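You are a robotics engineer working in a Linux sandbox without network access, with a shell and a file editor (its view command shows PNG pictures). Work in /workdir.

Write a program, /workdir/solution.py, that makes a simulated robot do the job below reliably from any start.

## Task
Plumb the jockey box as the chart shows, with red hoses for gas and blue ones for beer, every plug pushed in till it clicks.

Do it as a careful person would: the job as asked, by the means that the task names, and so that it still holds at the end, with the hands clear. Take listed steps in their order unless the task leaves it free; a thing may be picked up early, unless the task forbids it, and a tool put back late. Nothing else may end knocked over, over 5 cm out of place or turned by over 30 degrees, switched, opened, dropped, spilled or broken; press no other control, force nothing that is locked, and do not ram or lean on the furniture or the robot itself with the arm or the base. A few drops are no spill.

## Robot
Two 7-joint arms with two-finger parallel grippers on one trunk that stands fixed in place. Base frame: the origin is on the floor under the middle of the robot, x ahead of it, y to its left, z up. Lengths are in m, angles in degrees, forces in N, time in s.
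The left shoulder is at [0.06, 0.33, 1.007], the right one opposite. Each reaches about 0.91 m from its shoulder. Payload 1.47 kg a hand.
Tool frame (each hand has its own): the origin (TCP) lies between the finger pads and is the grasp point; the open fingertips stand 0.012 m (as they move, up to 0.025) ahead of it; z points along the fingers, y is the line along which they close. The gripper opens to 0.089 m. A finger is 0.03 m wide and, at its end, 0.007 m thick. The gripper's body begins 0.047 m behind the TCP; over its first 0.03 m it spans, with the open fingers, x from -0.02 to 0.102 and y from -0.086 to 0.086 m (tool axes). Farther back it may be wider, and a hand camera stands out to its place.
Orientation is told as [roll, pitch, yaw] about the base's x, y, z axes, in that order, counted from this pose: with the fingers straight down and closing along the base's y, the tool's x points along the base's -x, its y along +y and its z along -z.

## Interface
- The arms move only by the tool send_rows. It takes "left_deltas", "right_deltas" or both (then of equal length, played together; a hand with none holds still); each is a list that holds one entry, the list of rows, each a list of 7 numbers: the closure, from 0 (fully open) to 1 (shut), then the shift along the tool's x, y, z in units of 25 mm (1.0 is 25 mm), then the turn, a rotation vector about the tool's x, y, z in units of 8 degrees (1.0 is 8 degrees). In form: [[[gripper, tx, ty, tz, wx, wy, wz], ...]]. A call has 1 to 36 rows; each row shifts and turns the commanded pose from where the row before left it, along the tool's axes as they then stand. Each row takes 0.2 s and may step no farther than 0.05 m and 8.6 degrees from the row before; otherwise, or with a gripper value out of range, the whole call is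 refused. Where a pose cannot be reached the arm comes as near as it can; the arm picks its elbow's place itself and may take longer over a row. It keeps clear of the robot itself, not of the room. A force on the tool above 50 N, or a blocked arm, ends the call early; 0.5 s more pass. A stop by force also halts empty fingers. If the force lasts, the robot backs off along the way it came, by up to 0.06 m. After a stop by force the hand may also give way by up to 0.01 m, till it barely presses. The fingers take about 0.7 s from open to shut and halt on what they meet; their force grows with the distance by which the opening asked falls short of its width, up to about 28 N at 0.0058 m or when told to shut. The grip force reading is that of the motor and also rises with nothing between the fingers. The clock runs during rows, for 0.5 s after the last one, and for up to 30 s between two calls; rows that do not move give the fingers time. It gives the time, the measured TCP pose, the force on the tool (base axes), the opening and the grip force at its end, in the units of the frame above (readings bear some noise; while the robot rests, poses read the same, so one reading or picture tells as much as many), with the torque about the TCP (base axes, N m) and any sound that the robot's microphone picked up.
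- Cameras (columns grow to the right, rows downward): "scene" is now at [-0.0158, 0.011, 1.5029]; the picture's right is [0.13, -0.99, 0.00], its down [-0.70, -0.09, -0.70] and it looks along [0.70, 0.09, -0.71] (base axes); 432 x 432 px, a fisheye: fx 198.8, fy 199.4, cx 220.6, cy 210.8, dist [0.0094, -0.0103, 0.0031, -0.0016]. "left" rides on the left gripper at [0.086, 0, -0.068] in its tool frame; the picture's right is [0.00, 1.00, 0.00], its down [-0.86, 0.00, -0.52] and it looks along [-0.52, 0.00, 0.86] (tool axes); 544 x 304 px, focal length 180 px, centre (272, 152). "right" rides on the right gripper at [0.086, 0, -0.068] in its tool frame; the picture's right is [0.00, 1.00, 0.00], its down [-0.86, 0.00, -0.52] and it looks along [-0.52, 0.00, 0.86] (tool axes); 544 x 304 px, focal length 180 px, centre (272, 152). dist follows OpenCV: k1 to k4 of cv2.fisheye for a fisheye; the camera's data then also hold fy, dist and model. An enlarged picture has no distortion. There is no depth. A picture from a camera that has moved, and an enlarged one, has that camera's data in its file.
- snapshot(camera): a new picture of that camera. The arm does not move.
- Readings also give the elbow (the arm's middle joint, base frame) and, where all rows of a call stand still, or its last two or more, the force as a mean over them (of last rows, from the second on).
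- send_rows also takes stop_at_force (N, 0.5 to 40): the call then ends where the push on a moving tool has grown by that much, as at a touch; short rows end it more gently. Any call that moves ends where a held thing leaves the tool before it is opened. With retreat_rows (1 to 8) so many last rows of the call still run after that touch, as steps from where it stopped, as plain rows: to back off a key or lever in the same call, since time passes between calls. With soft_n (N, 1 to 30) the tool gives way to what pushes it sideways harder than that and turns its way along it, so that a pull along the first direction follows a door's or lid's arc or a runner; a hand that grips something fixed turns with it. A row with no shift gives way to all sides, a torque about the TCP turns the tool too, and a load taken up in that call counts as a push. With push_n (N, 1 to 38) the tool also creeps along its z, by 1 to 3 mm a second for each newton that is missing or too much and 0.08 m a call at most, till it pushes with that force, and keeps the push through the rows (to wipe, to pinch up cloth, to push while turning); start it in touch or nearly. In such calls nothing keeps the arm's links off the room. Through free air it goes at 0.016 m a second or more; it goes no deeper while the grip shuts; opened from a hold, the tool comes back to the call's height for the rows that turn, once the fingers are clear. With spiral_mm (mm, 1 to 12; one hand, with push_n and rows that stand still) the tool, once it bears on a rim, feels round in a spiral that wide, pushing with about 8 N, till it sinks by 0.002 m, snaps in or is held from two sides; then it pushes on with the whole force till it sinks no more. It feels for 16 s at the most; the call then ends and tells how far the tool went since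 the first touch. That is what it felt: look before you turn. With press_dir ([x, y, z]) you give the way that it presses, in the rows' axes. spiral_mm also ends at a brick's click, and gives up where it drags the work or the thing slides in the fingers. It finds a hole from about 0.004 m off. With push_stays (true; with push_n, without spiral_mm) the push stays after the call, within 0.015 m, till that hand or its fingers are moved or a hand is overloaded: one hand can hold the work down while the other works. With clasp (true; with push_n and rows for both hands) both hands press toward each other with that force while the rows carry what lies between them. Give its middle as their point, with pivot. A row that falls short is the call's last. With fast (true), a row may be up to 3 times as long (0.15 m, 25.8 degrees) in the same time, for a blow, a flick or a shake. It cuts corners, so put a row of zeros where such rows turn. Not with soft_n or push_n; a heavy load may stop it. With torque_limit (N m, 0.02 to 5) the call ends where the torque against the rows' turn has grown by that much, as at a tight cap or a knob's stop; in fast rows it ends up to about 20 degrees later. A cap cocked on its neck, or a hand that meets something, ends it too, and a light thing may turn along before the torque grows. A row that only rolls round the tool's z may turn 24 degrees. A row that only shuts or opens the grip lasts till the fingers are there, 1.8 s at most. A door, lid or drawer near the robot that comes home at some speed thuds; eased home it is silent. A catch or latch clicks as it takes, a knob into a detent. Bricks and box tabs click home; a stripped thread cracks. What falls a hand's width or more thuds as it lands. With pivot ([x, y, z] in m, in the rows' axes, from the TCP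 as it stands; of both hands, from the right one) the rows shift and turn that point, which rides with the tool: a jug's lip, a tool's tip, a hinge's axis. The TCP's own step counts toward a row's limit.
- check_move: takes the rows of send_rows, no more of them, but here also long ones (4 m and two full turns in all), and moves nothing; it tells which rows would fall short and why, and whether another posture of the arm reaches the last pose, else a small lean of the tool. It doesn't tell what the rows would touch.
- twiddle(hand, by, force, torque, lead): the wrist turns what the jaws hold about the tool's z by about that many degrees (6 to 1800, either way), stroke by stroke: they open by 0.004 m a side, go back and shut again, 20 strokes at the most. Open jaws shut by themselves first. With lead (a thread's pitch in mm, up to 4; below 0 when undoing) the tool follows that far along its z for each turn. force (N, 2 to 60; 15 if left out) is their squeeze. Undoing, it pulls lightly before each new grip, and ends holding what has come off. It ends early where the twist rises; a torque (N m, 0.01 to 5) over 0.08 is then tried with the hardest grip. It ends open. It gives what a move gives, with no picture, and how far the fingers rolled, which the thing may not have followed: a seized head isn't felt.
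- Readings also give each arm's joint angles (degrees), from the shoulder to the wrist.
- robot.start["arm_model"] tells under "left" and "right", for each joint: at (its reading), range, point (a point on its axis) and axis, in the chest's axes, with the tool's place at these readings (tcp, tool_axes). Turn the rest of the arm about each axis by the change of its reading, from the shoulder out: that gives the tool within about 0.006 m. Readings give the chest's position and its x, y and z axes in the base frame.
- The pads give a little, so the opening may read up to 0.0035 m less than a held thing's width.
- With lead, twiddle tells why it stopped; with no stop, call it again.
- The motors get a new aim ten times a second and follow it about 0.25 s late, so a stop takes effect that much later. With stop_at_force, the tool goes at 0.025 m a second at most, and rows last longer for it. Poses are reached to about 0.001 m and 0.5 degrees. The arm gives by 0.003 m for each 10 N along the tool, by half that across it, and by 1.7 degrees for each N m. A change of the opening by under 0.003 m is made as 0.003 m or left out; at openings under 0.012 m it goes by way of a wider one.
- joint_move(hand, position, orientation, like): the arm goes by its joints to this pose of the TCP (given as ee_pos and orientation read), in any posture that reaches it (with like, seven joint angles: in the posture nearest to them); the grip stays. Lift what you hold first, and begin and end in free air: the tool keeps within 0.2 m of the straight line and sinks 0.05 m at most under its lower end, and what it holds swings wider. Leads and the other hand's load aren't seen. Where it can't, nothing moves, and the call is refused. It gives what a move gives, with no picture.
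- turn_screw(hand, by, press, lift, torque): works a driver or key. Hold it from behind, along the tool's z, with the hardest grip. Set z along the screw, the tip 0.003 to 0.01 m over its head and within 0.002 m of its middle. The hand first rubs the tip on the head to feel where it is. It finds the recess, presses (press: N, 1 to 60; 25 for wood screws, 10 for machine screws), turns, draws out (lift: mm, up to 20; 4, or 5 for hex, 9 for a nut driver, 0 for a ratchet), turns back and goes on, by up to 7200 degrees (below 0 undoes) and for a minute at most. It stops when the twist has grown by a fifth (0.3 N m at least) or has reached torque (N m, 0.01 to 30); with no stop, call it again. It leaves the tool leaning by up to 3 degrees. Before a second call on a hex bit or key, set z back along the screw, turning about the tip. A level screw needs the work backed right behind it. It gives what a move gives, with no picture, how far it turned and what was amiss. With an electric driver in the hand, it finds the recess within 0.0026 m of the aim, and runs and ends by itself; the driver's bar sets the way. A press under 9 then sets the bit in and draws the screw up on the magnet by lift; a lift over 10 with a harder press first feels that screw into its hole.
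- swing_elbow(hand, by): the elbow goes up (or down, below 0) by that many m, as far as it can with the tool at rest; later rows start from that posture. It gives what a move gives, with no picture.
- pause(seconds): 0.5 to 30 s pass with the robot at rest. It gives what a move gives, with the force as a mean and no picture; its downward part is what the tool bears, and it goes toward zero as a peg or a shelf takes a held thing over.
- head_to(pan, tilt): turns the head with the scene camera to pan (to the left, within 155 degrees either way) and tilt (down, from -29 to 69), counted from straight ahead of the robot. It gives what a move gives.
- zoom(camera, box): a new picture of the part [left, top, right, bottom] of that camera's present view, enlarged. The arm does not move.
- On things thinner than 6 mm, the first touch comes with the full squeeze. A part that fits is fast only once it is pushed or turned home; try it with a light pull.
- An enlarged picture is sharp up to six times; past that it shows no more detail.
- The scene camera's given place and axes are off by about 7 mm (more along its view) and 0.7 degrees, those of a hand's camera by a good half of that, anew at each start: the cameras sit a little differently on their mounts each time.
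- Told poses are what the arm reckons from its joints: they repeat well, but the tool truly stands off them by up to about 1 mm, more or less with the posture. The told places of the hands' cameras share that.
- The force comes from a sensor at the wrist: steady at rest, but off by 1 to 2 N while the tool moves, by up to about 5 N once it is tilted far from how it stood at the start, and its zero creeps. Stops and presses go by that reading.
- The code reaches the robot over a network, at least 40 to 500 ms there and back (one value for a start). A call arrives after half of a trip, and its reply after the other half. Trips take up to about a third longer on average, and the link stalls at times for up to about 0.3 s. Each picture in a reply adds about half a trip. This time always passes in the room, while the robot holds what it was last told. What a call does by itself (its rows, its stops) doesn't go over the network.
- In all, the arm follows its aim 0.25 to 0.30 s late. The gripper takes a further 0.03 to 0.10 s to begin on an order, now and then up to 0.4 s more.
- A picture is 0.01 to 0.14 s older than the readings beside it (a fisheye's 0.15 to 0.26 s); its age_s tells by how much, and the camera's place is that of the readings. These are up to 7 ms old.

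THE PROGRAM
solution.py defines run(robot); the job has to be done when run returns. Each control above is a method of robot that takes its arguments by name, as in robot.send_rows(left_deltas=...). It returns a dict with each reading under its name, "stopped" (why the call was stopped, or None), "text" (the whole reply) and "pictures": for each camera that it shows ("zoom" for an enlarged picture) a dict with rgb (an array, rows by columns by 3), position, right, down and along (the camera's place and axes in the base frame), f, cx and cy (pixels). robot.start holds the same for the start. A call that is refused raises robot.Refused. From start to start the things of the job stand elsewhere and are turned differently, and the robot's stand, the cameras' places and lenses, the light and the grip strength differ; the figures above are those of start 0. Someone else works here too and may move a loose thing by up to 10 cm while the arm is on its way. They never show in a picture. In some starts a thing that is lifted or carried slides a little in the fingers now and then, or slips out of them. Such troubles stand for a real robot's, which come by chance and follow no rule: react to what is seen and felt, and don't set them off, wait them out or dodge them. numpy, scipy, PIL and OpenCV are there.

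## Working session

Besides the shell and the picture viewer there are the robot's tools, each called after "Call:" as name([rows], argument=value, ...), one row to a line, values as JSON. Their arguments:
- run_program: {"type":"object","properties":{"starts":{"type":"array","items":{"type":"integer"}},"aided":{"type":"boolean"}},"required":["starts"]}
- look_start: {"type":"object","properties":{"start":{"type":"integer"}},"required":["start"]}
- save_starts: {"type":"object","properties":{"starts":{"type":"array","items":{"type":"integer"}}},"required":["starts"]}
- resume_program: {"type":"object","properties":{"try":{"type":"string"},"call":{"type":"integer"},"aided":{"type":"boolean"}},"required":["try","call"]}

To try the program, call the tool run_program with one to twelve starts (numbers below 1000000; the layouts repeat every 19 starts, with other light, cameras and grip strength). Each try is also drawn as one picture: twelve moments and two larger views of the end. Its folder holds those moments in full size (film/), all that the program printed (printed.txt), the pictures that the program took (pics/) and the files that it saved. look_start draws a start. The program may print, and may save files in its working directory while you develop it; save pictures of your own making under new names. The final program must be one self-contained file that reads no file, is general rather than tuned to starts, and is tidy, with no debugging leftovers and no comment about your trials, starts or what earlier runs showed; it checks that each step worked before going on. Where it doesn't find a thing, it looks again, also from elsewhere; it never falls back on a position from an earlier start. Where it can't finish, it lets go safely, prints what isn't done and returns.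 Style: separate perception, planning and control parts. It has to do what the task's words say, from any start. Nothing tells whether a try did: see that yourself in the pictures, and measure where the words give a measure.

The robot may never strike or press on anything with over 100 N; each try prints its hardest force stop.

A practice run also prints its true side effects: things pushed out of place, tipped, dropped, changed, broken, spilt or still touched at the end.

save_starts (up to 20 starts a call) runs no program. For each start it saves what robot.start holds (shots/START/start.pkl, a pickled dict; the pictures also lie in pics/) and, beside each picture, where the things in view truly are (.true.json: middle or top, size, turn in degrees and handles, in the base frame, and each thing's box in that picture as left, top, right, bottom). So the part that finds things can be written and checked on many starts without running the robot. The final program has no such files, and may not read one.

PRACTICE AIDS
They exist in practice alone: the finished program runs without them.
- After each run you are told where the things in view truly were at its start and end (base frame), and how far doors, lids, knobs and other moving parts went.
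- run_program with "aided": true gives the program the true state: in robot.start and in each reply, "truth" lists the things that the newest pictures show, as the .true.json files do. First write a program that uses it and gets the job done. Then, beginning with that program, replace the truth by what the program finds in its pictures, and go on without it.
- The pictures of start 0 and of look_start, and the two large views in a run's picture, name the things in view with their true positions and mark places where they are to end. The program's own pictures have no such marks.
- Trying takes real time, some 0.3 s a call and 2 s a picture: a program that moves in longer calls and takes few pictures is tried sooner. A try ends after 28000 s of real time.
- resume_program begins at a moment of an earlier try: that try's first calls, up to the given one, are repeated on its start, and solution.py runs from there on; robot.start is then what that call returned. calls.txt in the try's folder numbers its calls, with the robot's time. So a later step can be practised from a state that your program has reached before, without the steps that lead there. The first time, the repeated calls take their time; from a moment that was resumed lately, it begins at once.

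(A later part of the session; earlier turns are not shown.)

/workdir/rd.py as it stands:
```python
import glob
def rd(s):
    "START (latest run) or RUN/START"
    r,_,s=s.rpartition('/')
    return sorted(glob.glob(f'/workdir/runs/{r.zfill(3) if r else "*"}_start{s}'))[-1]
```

View /workdir/v/s1.png

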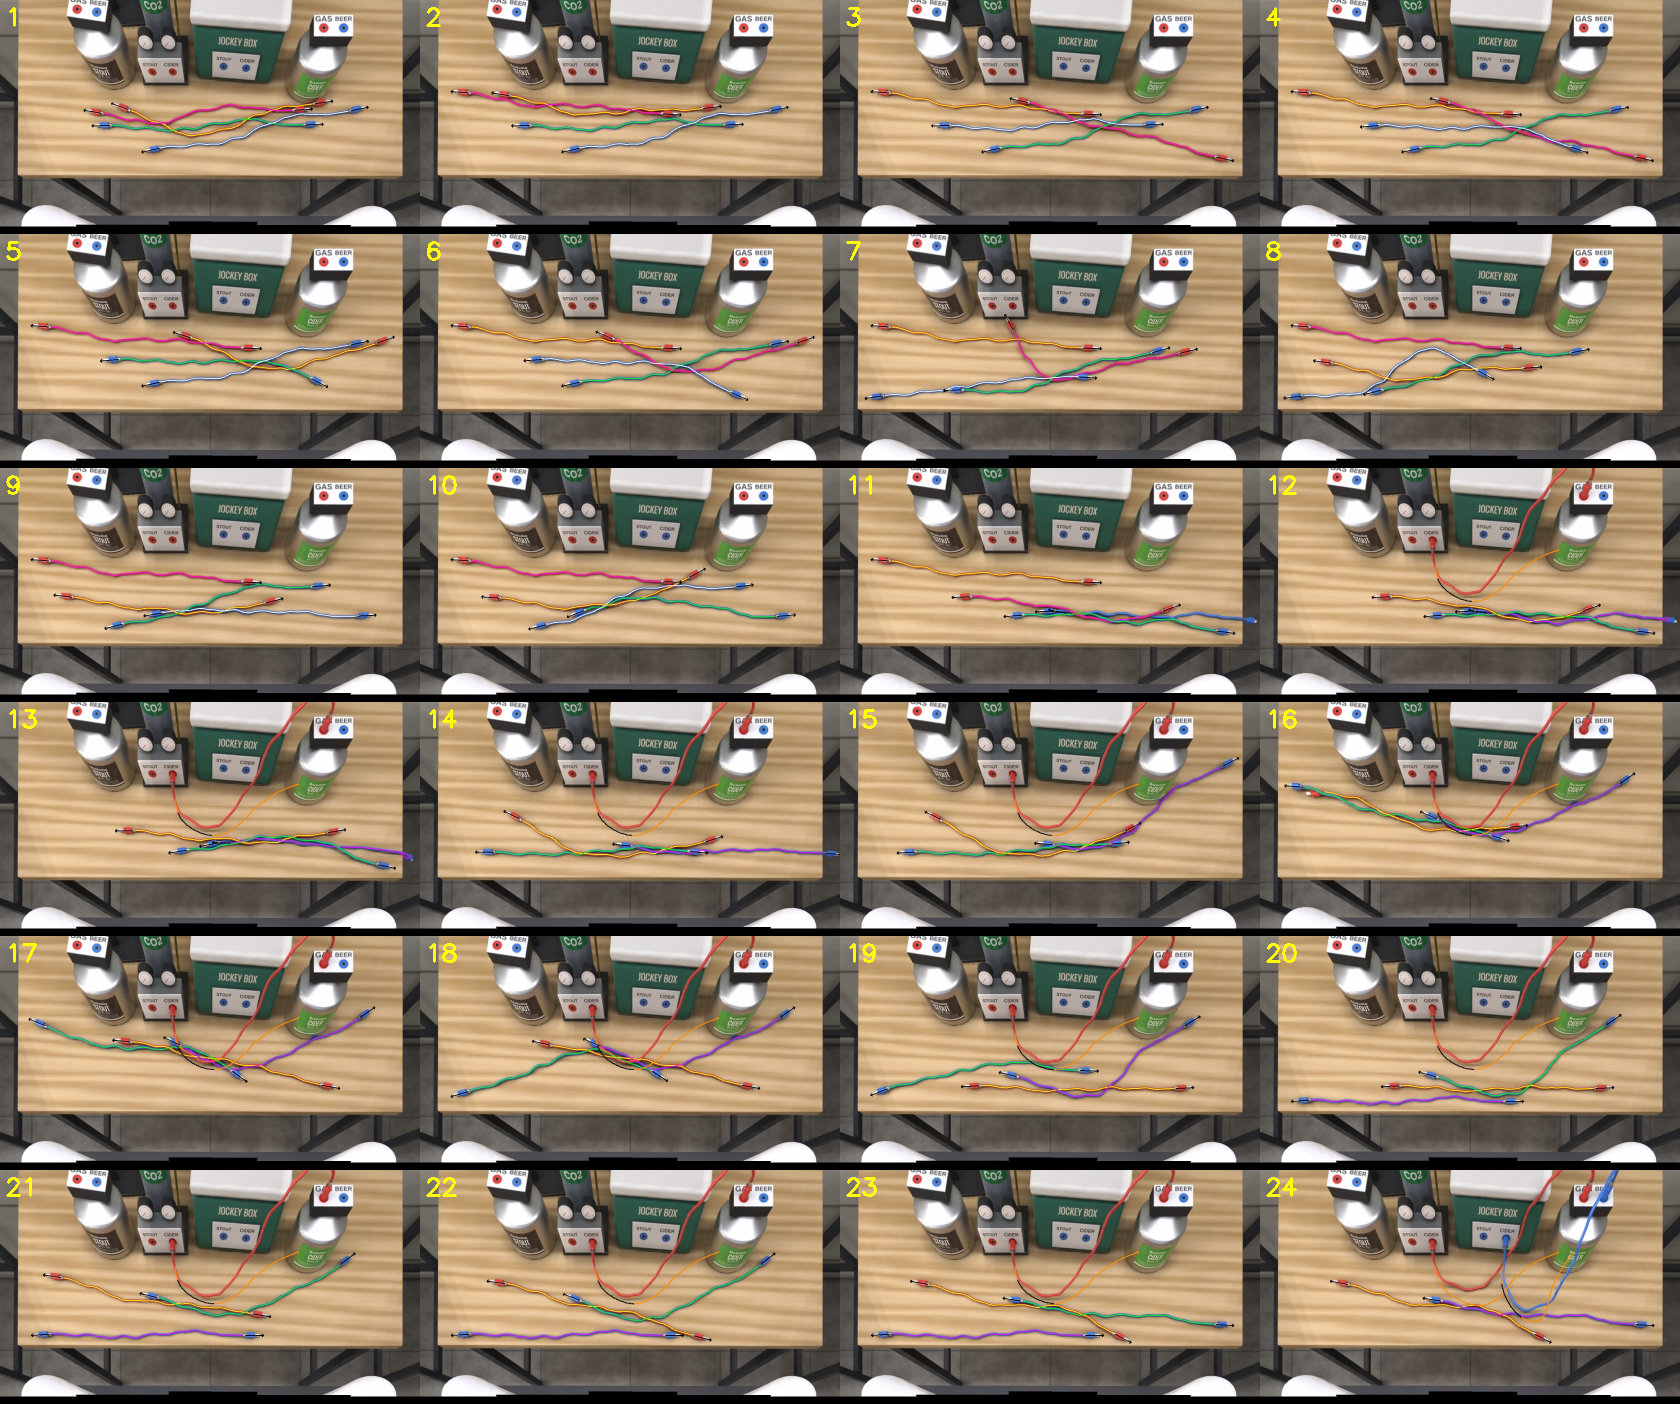

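View /workdir/v/sc.png

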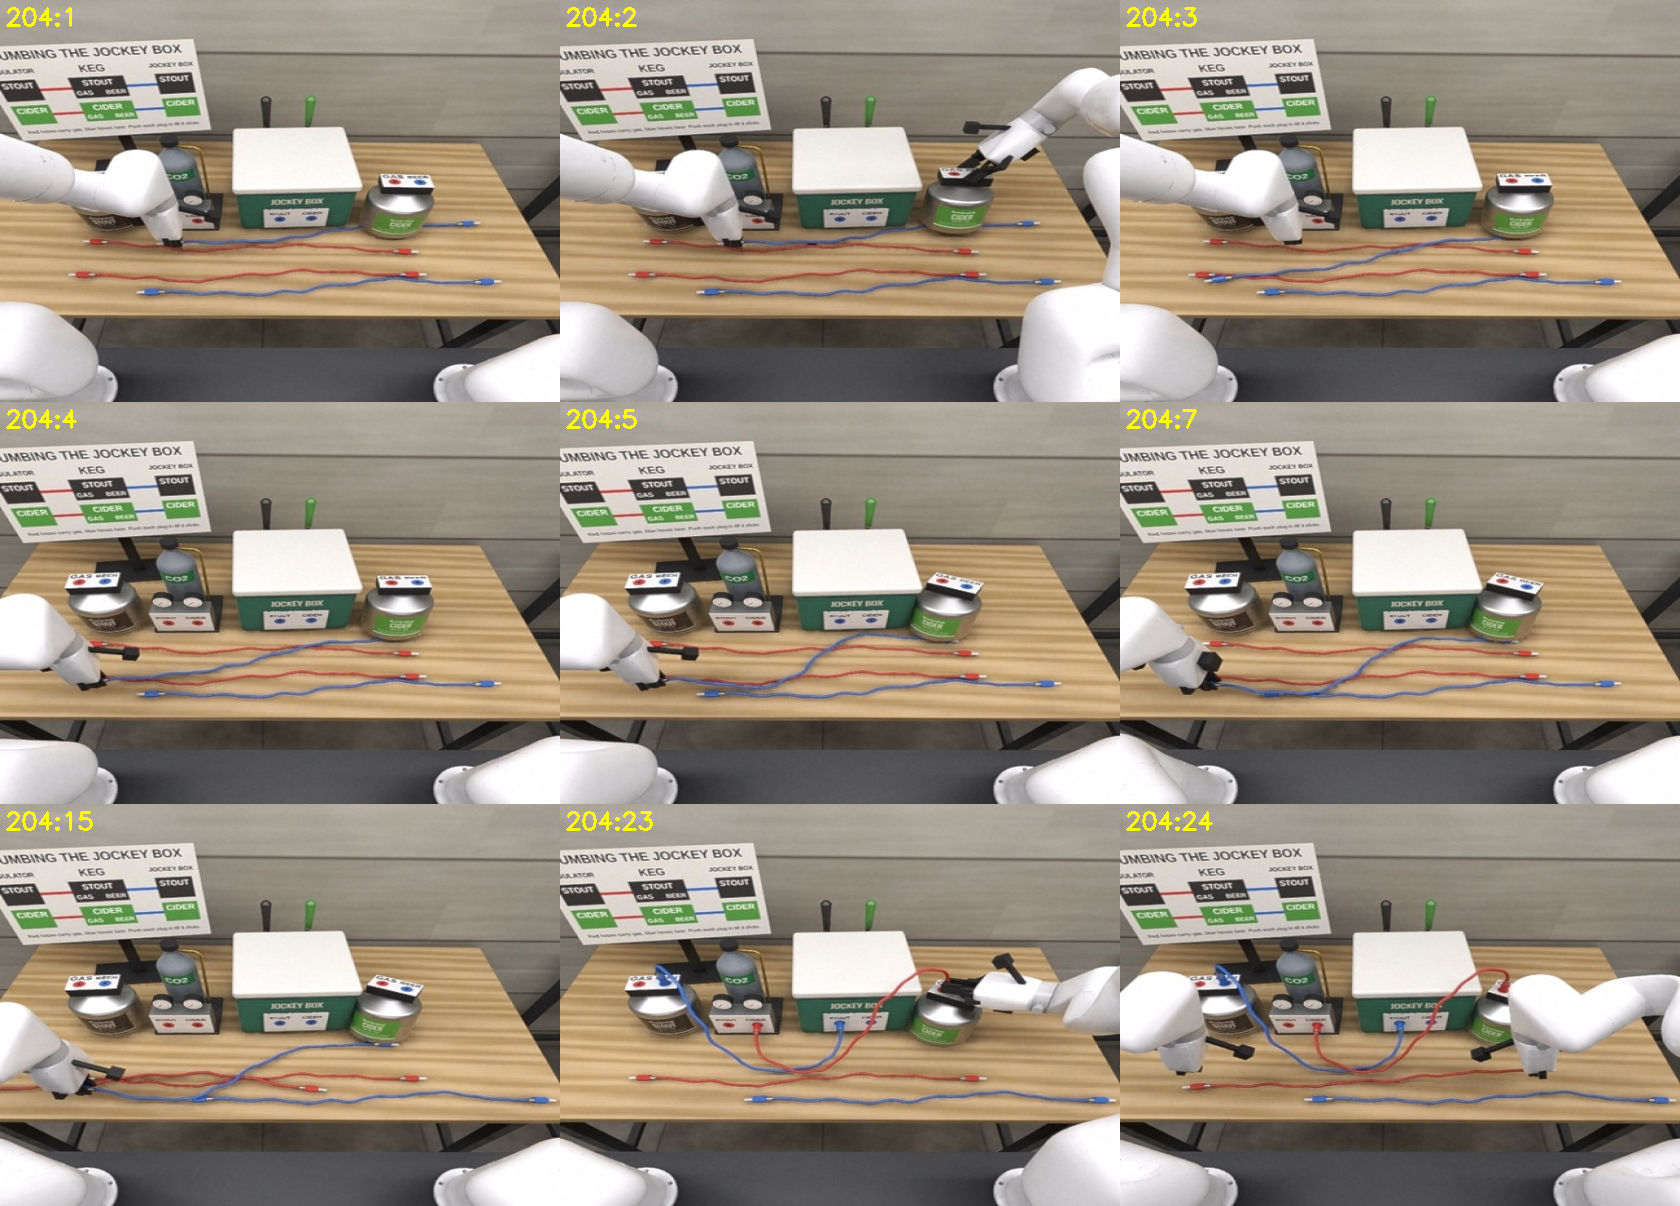

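```bash
cd /workdir && grep -n "follow\|   keg\|^SURVEY [1-9] " runs/037_start204/log.txt | cut -c1-330; sed -n 40,62p runs/037_start204/log.txt | cut -c1-250; grep -c follow runs/037*/log.txt
```

```text
19:   keg ('cider', 'cider') [[583.2, -238.8, 911.8], [581.6, -290.8, 911.9]] 52.0
20:   keg ('stout', 'stout') [[587.2, 406.5, 905.8], [591.6, 354.7, 905.9]] 51.9
21:SURVEY 1 call 67 {} ['r P(0.37,0.42,91,0.99)-P(0.37,-0.30,-89,0.99) 0.648 u0', 'r P(0.45,-0.29,-93,0.99)-P(0.48,0.42,88,0.99) 0.647 u0', 'b P(0.31,0.26,94,0.99)-P(0.35,-0.45,-87,0.99) 0.648 u0', 'b P(0.49,0.25,97,0.99)-P(0.56,-0.46,-84,0.98) 0.644 u0']
61:   follow keg [[4.2, 5.6], [7.5, 4.2]]
62:SURVEY 2 call 117 {} ['r P(0.37,-0.30,-89,0.99)-P(0.37,0.42,93,0.99) 0.648 u1', 'r P(0.45,-0.29,-93,0.99)-P(0.48,0.42,88,0.99) 0.647 u1', 'b P(0.31,0.26,94,1.00)-P(0.35,-0.45,-87,0.99) 0.648 u0', 'b P(0.35,0.38,105,0.99)-none 0.613 u0']
94:   follow keg [[7.2, 17.9], [-16.6, 24.8]]
95:SURVEY 3 call 156 {} ['r P(0.37,-0.30,-89,1.00)-P(0.37,0.41,90,0.99) 0.648 u1', 'r P(0.45,-0.29,-93,1.00)-P(0.48,0.42,88,0.99) 0.647 u1', 'b P(0.31,0.26,94,0.99)-P(0.35,-0.45,-87,0.99) 0.648 u0', 'b P(0.35,0.38,87,1.00)-none 0.624 u0']
130:SURVEY 4 call 198 {} ['r P(0.37,0.41,90,1.00)-P(0.37,-0.30,-89,1.00) 0.648 u0', 'r P(0.45,-0.29,-93,1.00)-P(0.48,0.42,88,0.99) 0.647 u0', 'b P(0.34,0.38,85,0.99)-P(0.32,0.22,98,0.82) 0.000 u1', 'b P(0.35,-0.45,-87,0.99)-P(0.31,0.26,93,0.99) 0.648 u0']
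153:SURVEY 5 call 230 {} ['r P(0.45,-0.29,-93,0.99)-P(0.48,0.42,88,0.99) 0.647 u1', 'r P(0.37,-0.30,-90,1.00)-P(0.37,0.41,90,0.99) 0.648 u1', 'b P(0.34,0.38,85,0.99)-none 0.641 u0', 'b P(0.30,0.17,94,0.99)-P(0.30,-0.54,-91,0.99) 0.648 u0']
176:SURVEY 6 call 262 {} ['r P(0.44,-0.07,-80,1.00)-P(0.32,0.62,106,0.99) 0.647 u1', 'r P(0.37,-0.30,-90,1.00)-P(0.37,0.41,91,0.96) 0.648 u2', 'b P(0.30,0.17,94,0.99)-P(0.30,-0.54,-91,0.99) 0.648 u0', 'b P(0.34,0.38,84,0.99)-none 0.645 u0']
200:SURVEY 7 call 295 {} ['r P(0.32,0.62,106,0.99)-P(0.33,-0.08,-99,0.99) 0.647 u1', 'r P(0.37,-0.30,-90,0.99)-P(0.37,0.41,89,0.95) 0.647 u2', 'b P(0.34,0.38,83,1.00)-none 0.640 u0', 'b P(0.30,-0.54,-91,0.99)-P(0.30,0.17,94,0.95) 0.648 u0']
232:   follow keg [[-2.1, 0.1], [-2.3, 0.2]]
233:SURVEY 8 call 334 {} ['r P(0.33,-0.09,-100,0.99)-P(0.32,0.62,106,0.99) 0.648 u1', 'r P(0.37,-0.30,-90,1.00)-P(0.37,0.41,91,0.95) 0.647 u2', 'b P(0.34,0.39,76,0.99)-P(0.49,-0.26,-93,0.78) 0.639 u0', 'b P(0.30,-0.54,-91,0.99)-P(0.30,0.17,95,0.96) 0.648 u0']
267:   follow keg [[-28.6, 1.5], [-32.3, 3.7]]
268:SURVEY 9 call 375 {} ['r P(0.33,-0.09,-100,0.99)-P(0.32,0.62,106,0.99) 0.648 u1', 'r P(0.37,-0.30,-90,1.00)-P(0.37,0.41,91,0.95) 0.647 u2', 'b P(0.33,0.39,66,0.99)-P(0.42,-0.19,-111,0.99) 0.642 u0', 'b P(0.30,-0.54,-91,0.99)-P(0.30,0.17,100,0.91) 0.650 u1']
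   t136.4 l [0.4925, 0.2252, 0.7498] [-24.0, -0.3, 96.4] F[0.2, 0.0, 1.2] T[-0.02, -0.04, 0.02] w0.0201 q[16, 13, -8, 143, -83, 4, 6]  
   t137.4 l [0.4927, 0.2252, 0.7503] [-24.0, -0.3, 96.4] F[0.7, 0.2, 2.1] T[0.01, -0.02, 0.02] w0.0175 q[16, 13, -8, 143, -83, 4, 6]  
   t140.0 l [0.4576, 0.2171, 0.7878] [0.2, 0.0, 96.9] F[-0.2, -0.2, -0.2] T[0.01, -0.03, 0.0] w0.0175 q[-3, 6, 19, 140, -3, 35, -65] {'stop_at_force': 6} 
   scene01 call 87
   t141.2 r [0.2001, -0.55, 1.1296] [-0.3, 0.1, -45.1] F[0.2, 0.1, 0.0] T[-0.02, 0.05, 0.01] w0.0802 q[26, -62, -33, 116, -33, 118, -142]  
   t145.4 r [0.5871, -0.2646, 1.0634] [0.4, -8.3, -91.5] F[0.2, 0.1, 0.5] T[-0.01, 0.05, 0.01] w0.0802 q[34, 13, -27, 83, -2, 86, -81]  
   t153.4 r [0.5883, -0.2645, 0.9005] [-6.3, 33.9, -95.7] F[0.5, -0.2, -1.1] T[0.13, 0.08, 0.04] w0.0802 q[16, 22, -27, 102, 45, 75, -116] {'stop_at_force': 8} 
   t155.2 r [0.5894, -0.2653, 0.9018] [-5.7, 34.0, -95.3] F[3.9, 0.1, -0.1] T[0.1, -0.08, 0.07] w0.0581 q[16, 22, -27, 102, 45, 75, -116]  
   t157.6 r [0.6149, -0.2662, 0.9069] [-17.1, 32.9, -101.1] F[-4.1, -1.3, -0.5] T[-0.19, -0.55, 0.08] w0.0581 q[10, 34, -25, 83, 44, 90, -108] {'stop_at_force': 35} 
   scene02 call 93
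   t175.4 l [0.3756, 0.3048, 0.9799] [-0.1, 0.0, 103.5] F[0.2, 0.0, 0.0] T[0.0, 0.03, 0.0] w0.0 q[-4, -32, 7, 140, 4, 71, -76] {'stop_at_force': 10} ['heard: thud', 'stopped in row 13 (left hand): the held thing left the tool; the commanded pose is n
   t192.7 l [0.4568, 0.2175, 0.7874] [0.1, -0.1, 96.6] F[0.1, 0.1, 0.1] T[-0.02, 0.02, 0.0] w0.0 q[-1, 6, 17, 140, -3, 35, -65] {'stop_at_force': 10} 
   t194.8 r [0.5929, -0.2614, 0.9036] [-9.2, 33.5, -97.4] F[-0.7, -0.2, -2.8] T[-0.15, 0.41, 0.07] w0.0581 q[14, 24, -26, 98, 44, 78, -113] {'stop_at_force': 10} ["stopped in row 6 (right hand): the force on the tool changed by as much as was asked; 
   t196.3 r [0.5932, -0.2613, 0.9035] [-9.2, 33.4, -97.3] F[0.4, -0.3, -1.3] T[0.14, 0.08, 0.05] w0.0794 q[15, 24, -26, 98, 44, 78, -112]  
   t200.1 r [0.6013, -0.3072, 0.9702] [-8.1, 34.0, -96.7] F[0.8, -0.2, -0.8] T[0.11, 0.11, 0.08] w0.0794 q[9, 23, -27, 89, 42, 88, -111] {'stop_at_force': 8} 
   t223.8 r [0.2003, -0.5507, 1.1307] [-0.1, 0.2, -45.2] F[0.2, -0.2, -0.2] T[0.04, 0.06, 0.01] w0.0794 q[24, -60, -33, 116, -32, 116, -145] {'stop_at_force': 8} 
TROUBLE the left hand was stopped on its way
   scene03 call 102
   t225.9 l [0.4571, 0.2173, 0.7877] [0.0, -0.1, 96.6] F[-0.1, 0.1, 0.0] T[-0.03, -0.01, 0.0] w0.0228 q[-1, 5, 17, 140, -3, 35, -65]  
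   t229.7 l [0.4568, 0.2176, 0.8681] [0.0, -0.1, 96.6] F[-0.3, 0.3, 0.2] T[-0.05, -0.03, -0.01] w0.0228 q[-1, -5, 16, 136, 2, 49, -69] {'stop_at_force': 8} 
   t255.3 l [0.2006, 0.5491, 1.1294] [-0.2, 0.1, 45.1] F[0.0, 0.0, 0.2] T[-0.01, 0.0, 0.0] w0.0228 q[4, -51, -30, 118, -24, 107, -158] {'stop_at_force': 8} 
   follow keg [[4.2, 5.6], [7.5, 4.2]]
SURVEY 2 call 117 {} ['r P(0.37,-0.30,-89,0.99)-P(0.37,0.42,93,0.99) 0.648 u1', 'r P(0.45,-0.29,-93,0.99)-P(0.48,0.42,88,0.99) 0.647 u1', 'b P(0.31,0.26,94,1.00)-P(0.35,-0.45,-87,0.99) 0.648 u0', 'b P(0.35,0.38,105,0.99)-none 0.613 u0']
runs/037_start191/log.txt:9
runs/037_start192/log.txt:0
runs/037_start193/log.txt:0
runs/037_start195/log.txt:0
runs/037_start196/log.txt:1
runs/037_start197/log.txt:0
runs/037_start201/log.txt:0
runs/037_start203/log.txt:0
runs/037_start204/log.txt:4
runs/037_start205/log.txt:12
runs/037_start206/log.txt:0
runs/037_start207/log.txt:0
```

```bash
cd /workdir && grep -h "follow" runs/037_start191/log.txt runs/037_start205/log.txt runs/037_start196/log.txt | cut -c1-100; python sm.py 191 205 201 197 203 206 207| cut -c1-170; python - <<'E'
import cv2,numpy as np
ims=[cv2.resize(cv2.imread(f'runs/037_start204/sv{k:02d}.jpg')[300:600,900:1400],None,fx=1.1,fy=1.1) for k in (1,2,3,5,8,9)]
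cv2.imwrite('v/a.png',np.vstack([np.hstack(ims[:3]),np.hstack(ims[3:])]))
E
```

```text
   follow keg [[1.3, 3.3], [1.7, 3.1]]
   follow keg [[1.4, 3.3], [1.7, 3.1]]
   follow keg [[1.4, 3.3], [1.7, 3.1]]
   follow keg [[1.4, 3.3], [1.7, 3.1]]
   follow keg [[1.4, 3.3], [1.7, 3.1]]
   follow keg [[1.4, 3.3], [1.7, 3.1]]
   follow keg [[1.4, 3.3], [1.7, 3.1]]
   follow keg [[1.4, 3.3]]
   follow keg [[1.4, 3.3]]
   follow box [[3.1, 1.2], [3.4, 0.4]]
   follow box [[3.2, 1.2], [3.5, 0.4]]
   follow box [[3.1, 1.2], [3.4, 0.4]]
   follow box [[3.1, 1.2], [3.4, 0.4]]
   follow box [[3.1, 1.2], [3.4, 0.4]]
   follow box [[3.2, 1.3], [3.6, 0.4]]
   follow box [[3.1, 1.2], [3.4, 0.4]]
   follow box [[3.2, 1.3], [3.6, 0.5]]
   follow box [[3.5, 0.4]]
   follow box [[3.6, 0.5]]
   follow box [[3.5, 0.5]]
   follow box [[3.6, 0.5]]
   follow keg [[9.5, -1.2], [8.7, -1.5]]
== 037_start191
 S1@67 R r(.39,-.09,-92 TIP)>(.33,-.37,-102)
 S2@114 L r(.45,.49,91,r-17) o27>(.32,.61,90) & R r(.47,-.17,-98,r17) o23>(.32,-.07,-90)
 S3@176 L r(.47,.29,82) o23>(.44,.28,81) & R r(.32,-.36,-103)>(.34,-.40,-99) !left hand was stopped on its way! s07
 S4@203 L r(.47,.29,82) o27>reg-cider & R r(.32,-.36,-102)>keg-cider@-120 !fingertips did not come down on table! s08
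 S5@231 R r(.32,-.36,-102 HI)>(.31,-.41,-103)
 S6@265 L b(.50,.29,80,r-17) o27>(.39,.52,84) & R b(.39,-.37,-99)>(.32,-.16,-96)
 S7@325 L r(.46,.25,81)>reg-cider & R r(.31,-.40,-103)>keg-cider@-120 h0.32 [ 3.1 -1.2 -1.9] 1.5 P5+ P5+
 S8@400 R b(.31,-.28,-104)>box-stout & L b(.42,.38,81)>keg-stout@120 P6+ P5+
 S9@477 L b(.39,.51,88)>box-cider & R b(.32,-.16,-95)>keg-cider@-120 P8+ P5+
 S10@556 R r(.32,-.07,-90)>reg-stout@17 & L r(.32,.60,94)>keg-stout@120 P8+ P4+
 S11@633
== 037_start205
 S1@64 L r(.48,.36,88)>(.28,.10,90) & R r(.45,-.32,-93,r17) o27>(.28,-.58,-90)
 S2@123 R b(.33,-.57,-98)>(.49,-.57,-74)
 S3@156 L r(.36,.30,93 HI)>(.35,.45,96)
 S4@190 L r(.35,.45,96)>reg-cider & R r(.41,-.23,-82)>keg-cider@-120 P8+ P5+
 S5@268 L b(.42,.09,81)>(.31,.35,99)
 S6@302 L b(.30,.20,97)>(.30,.25,93) & R b(.46,-.44,-69,r17) o27>(.34,-.43,-87)
 S7@360 L r(.28,.09,91) o27>(.28,.10,90) & R r(.28,-.58,-90)>(.28,-.58,-90)
 S8@414 R b(.41,-.32,-80)>box-stout & L b(.31,.35,105)>keg-stout@120 P7+ P7+
 S9@493 R r(.28,-.58,-90 HI)>(.30,-.65,-88)
 S10@526 L b(.30,.24,96 HI)>(.32,.41,91)
 S11@559 R r(.30,-.65,-88)>reg-stout & L r(.29,.03,95)>keg-stout@120 P7+ P6+
 S12@637 L b(.32,.41,91)>box-cider & R b(.33,-.27,-85)>keg-cider@-120 P6-6.4 m11.1 P10+ P5+
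 S13@744
== 037_start201
 S1@67 L r(.42,.38,88,r-17) o27>(.42,.49,88)
 S2@104 L r(.34,.38,86)>(.38,.57,91)
 S3@137 L r(.42,.49,89)>(.26,.19,90) & R r(.39,-.19,-89)>(.26,-.49,-90)
 S4@192 L b(.29,.30,94 HI)>(.31,.35,90)
 S5@225 R b(.35,-.47,-90)>(.34,-.55,-90)
 S6@258 NONE R r hose.21(.36,.10,-102) o26>(.39,.12,-78)
 S7@292 NONE R b(.33,-.51,-93)>(.38,-.51,-93)
 S8@324 NONE L r hose.11(.42,.02,85 flip) o18>(.34,.00,93) !left hand was stopped on its way! s16
 S9@350 NONE R b(.38,-.50,-100)>(.33,-.47,-105)
 S10@383 NONE L b hose.10(.38,.05,97) o18>(.42,.10,93)
 S11@419 R b(.34,-.46,-99)>box-stout & L b(.42,.20,94)>keg-stout@120 h0.22 [ 0. 0.2 -3.9] 11.7 P6-4.3 h0.22 [-0.2 -0.2 -4.1] 11.6 P6-4.1 h0.23 [0.1 0.1 0.6] 0.3 P7+ P5+
 S12@604 L r(.39,.56,72)>reg-cider & R r(.40,-.10,-87)>keg-cider@-120 P8+ P5+
 S13@682 L b(.30,.35,92)>box-cider & R b(.31,-.33,-84)>keg-cider@-120 P7+ P5+
 S14@758 R r(.26,-.49,-89)>reg-stout & L r(.26,.19,93)>keg-stout@120 P8+ P5+
 S15@834
== 037_start197
 S1@67 L r(.54,.46,91 HI)>(.54,.53,90)
 S2@101 L b(.50,.37,92)>(.39,.22,93) & R b(.51,-.30,-89)>(.42,-.46,-87) !fingertips did not come down on table! s03
 S3@127 L b(.50,.37,272 flip) o27>(.39,.19,273) & R b(.51,-.30,-89)>(.42,-.49,-87)
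 S4@182 L r(.54,.53,90)>(.51,.58,90) & R r(.55,-.15,-88)>(.51,-.10,-90)
 S5@238 R b(.46,-.34,-85)>box-stout & L b(.40,.33,96)>keg-stout@120 P5+ P5+
 S6@313 L r(.47,.49,92)>(.41,.34,96) & R r(.48,-.19,-90)>(.47,-.34,-84)
 S7@367 L r(.51,.57,95)>reg-cider & R r(.51,-.10,-90)>keg-cider@-120 P7+ P6+
 S8@445 R r(.47,-.34,-84)>reg-stout@17 & L r(.41,.33,100)>keg-stout@120 P8+ P5+
 S9@522 L b(.39,.19,94,r-9) o27>box-cider & R b(.42,-.49,-87)>keg-cider@-120 h0.16 [-0.3 -1.3 -5.8] 14.6 m-1.0 m-1.0 m-0.8 m-1.0 m-0.9 m-1.0 m-0.9 m-0.7 m-0.9 m-0.7 m-0.9
 S10@647
== 037_start203
 S1@67 L r(.40,.20,114,r-24) o27>(.24,.07,93) & R r(.34,-.45,-97)>(.28,-.61,-87)
 S2@126 L b(.27,.15,96)>(.28,.13,93) & R b(.31,-.53,-87)>(.31,-.55,-87)
 S3@180 R b(.39,-.50,-88,r9) o27>box-stout & L b(.36,.17,93)>keg-stout@120 h0.21 [ 0.4 -0.7 -0.3] 0.3 P6+ P5+
 S4@255 L r(.33,.36,91)>reg-cider & R r(.34,-.32,-89)>keg-cider@-120 P7+ P4+
 S5@330 L b(.28,.13,96,r-9) o27>box-cider & R b(.31,-.55,-86)>keg-cider@-120 h0.18 [-0.2 -0.3 -1.7] 3.1 P7+ P5+
 S6@405 R r(.27,-.61,-87)>reg-stout & L r(.24,.07,96)>keg-stout@120 P8+ P5+
 S7@481
== 037_start206
 S1@67 L b(.40,.35,77)>(.45,.61,87) & R b(.45,-.29,-93)>(.41,-.07,-93)
 S2@121 L r(.54,.39,90,r-17) o27>(.54,.28,90) & R r(.53,-.28,-91,r9) o27>(.54,-.40,-90)
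 S3@179 L r(.49,.43,82 HI)>(.48,.51,83)
 S4@213 L r(.53,.27,94)>reg-cider & R r(.53,-.40,-90)>keg-cider@-120 P7+ P6+
 S5@290 R b(.48,-.39,-90)>box-stout & L b(.49,.28,90)>keg-stout@120 P5+ P7+
 S6@366 R r(.41,-.16,-97)>reg-stout@17 & L r(.48,.51,83)>keg-stout@120 P7+ P6+
 S7@443 L b(.45,.60,91)>box-cider & R b(.41,-.07,-93)>keg-cider@-120 P5+ P6+
 S8@518
== 037_start207
 S1@67 L r(.44,.39,92,r-9 HI) o27>(.44,.61,91)
 S2@99 L r(.38,.52,75)>(.33,.19,90) & R r(.45,-.11,-96)>(.33,-.49,-90)
 S3@152 L r(.44,.61,93)>reg-cider & R r(.48,-.07,-92)>keg-cider@-120 m3.0 P6+ P5+
 S4@227 R b(.37,-.31,-91)>box-stout & L b(.40,.36,90)>keg-stout@120 P5+ P4+
 S5@300 L r(.33,.18,94)>(.33,.19,93) & R r(.33,-.49,-90)>(.36,-.49,-87)
 S6@353 L b(.31,.29,87)>box-cider & R b(.29,-.38,-92)>keg-cider@-120 P6+ P5+
 S7@427 R r(.36,-.49,-87)>reg-stout@9 & L r(.33,.19,97)>keg-stout@120 P8+ P5+
 S8@503
```

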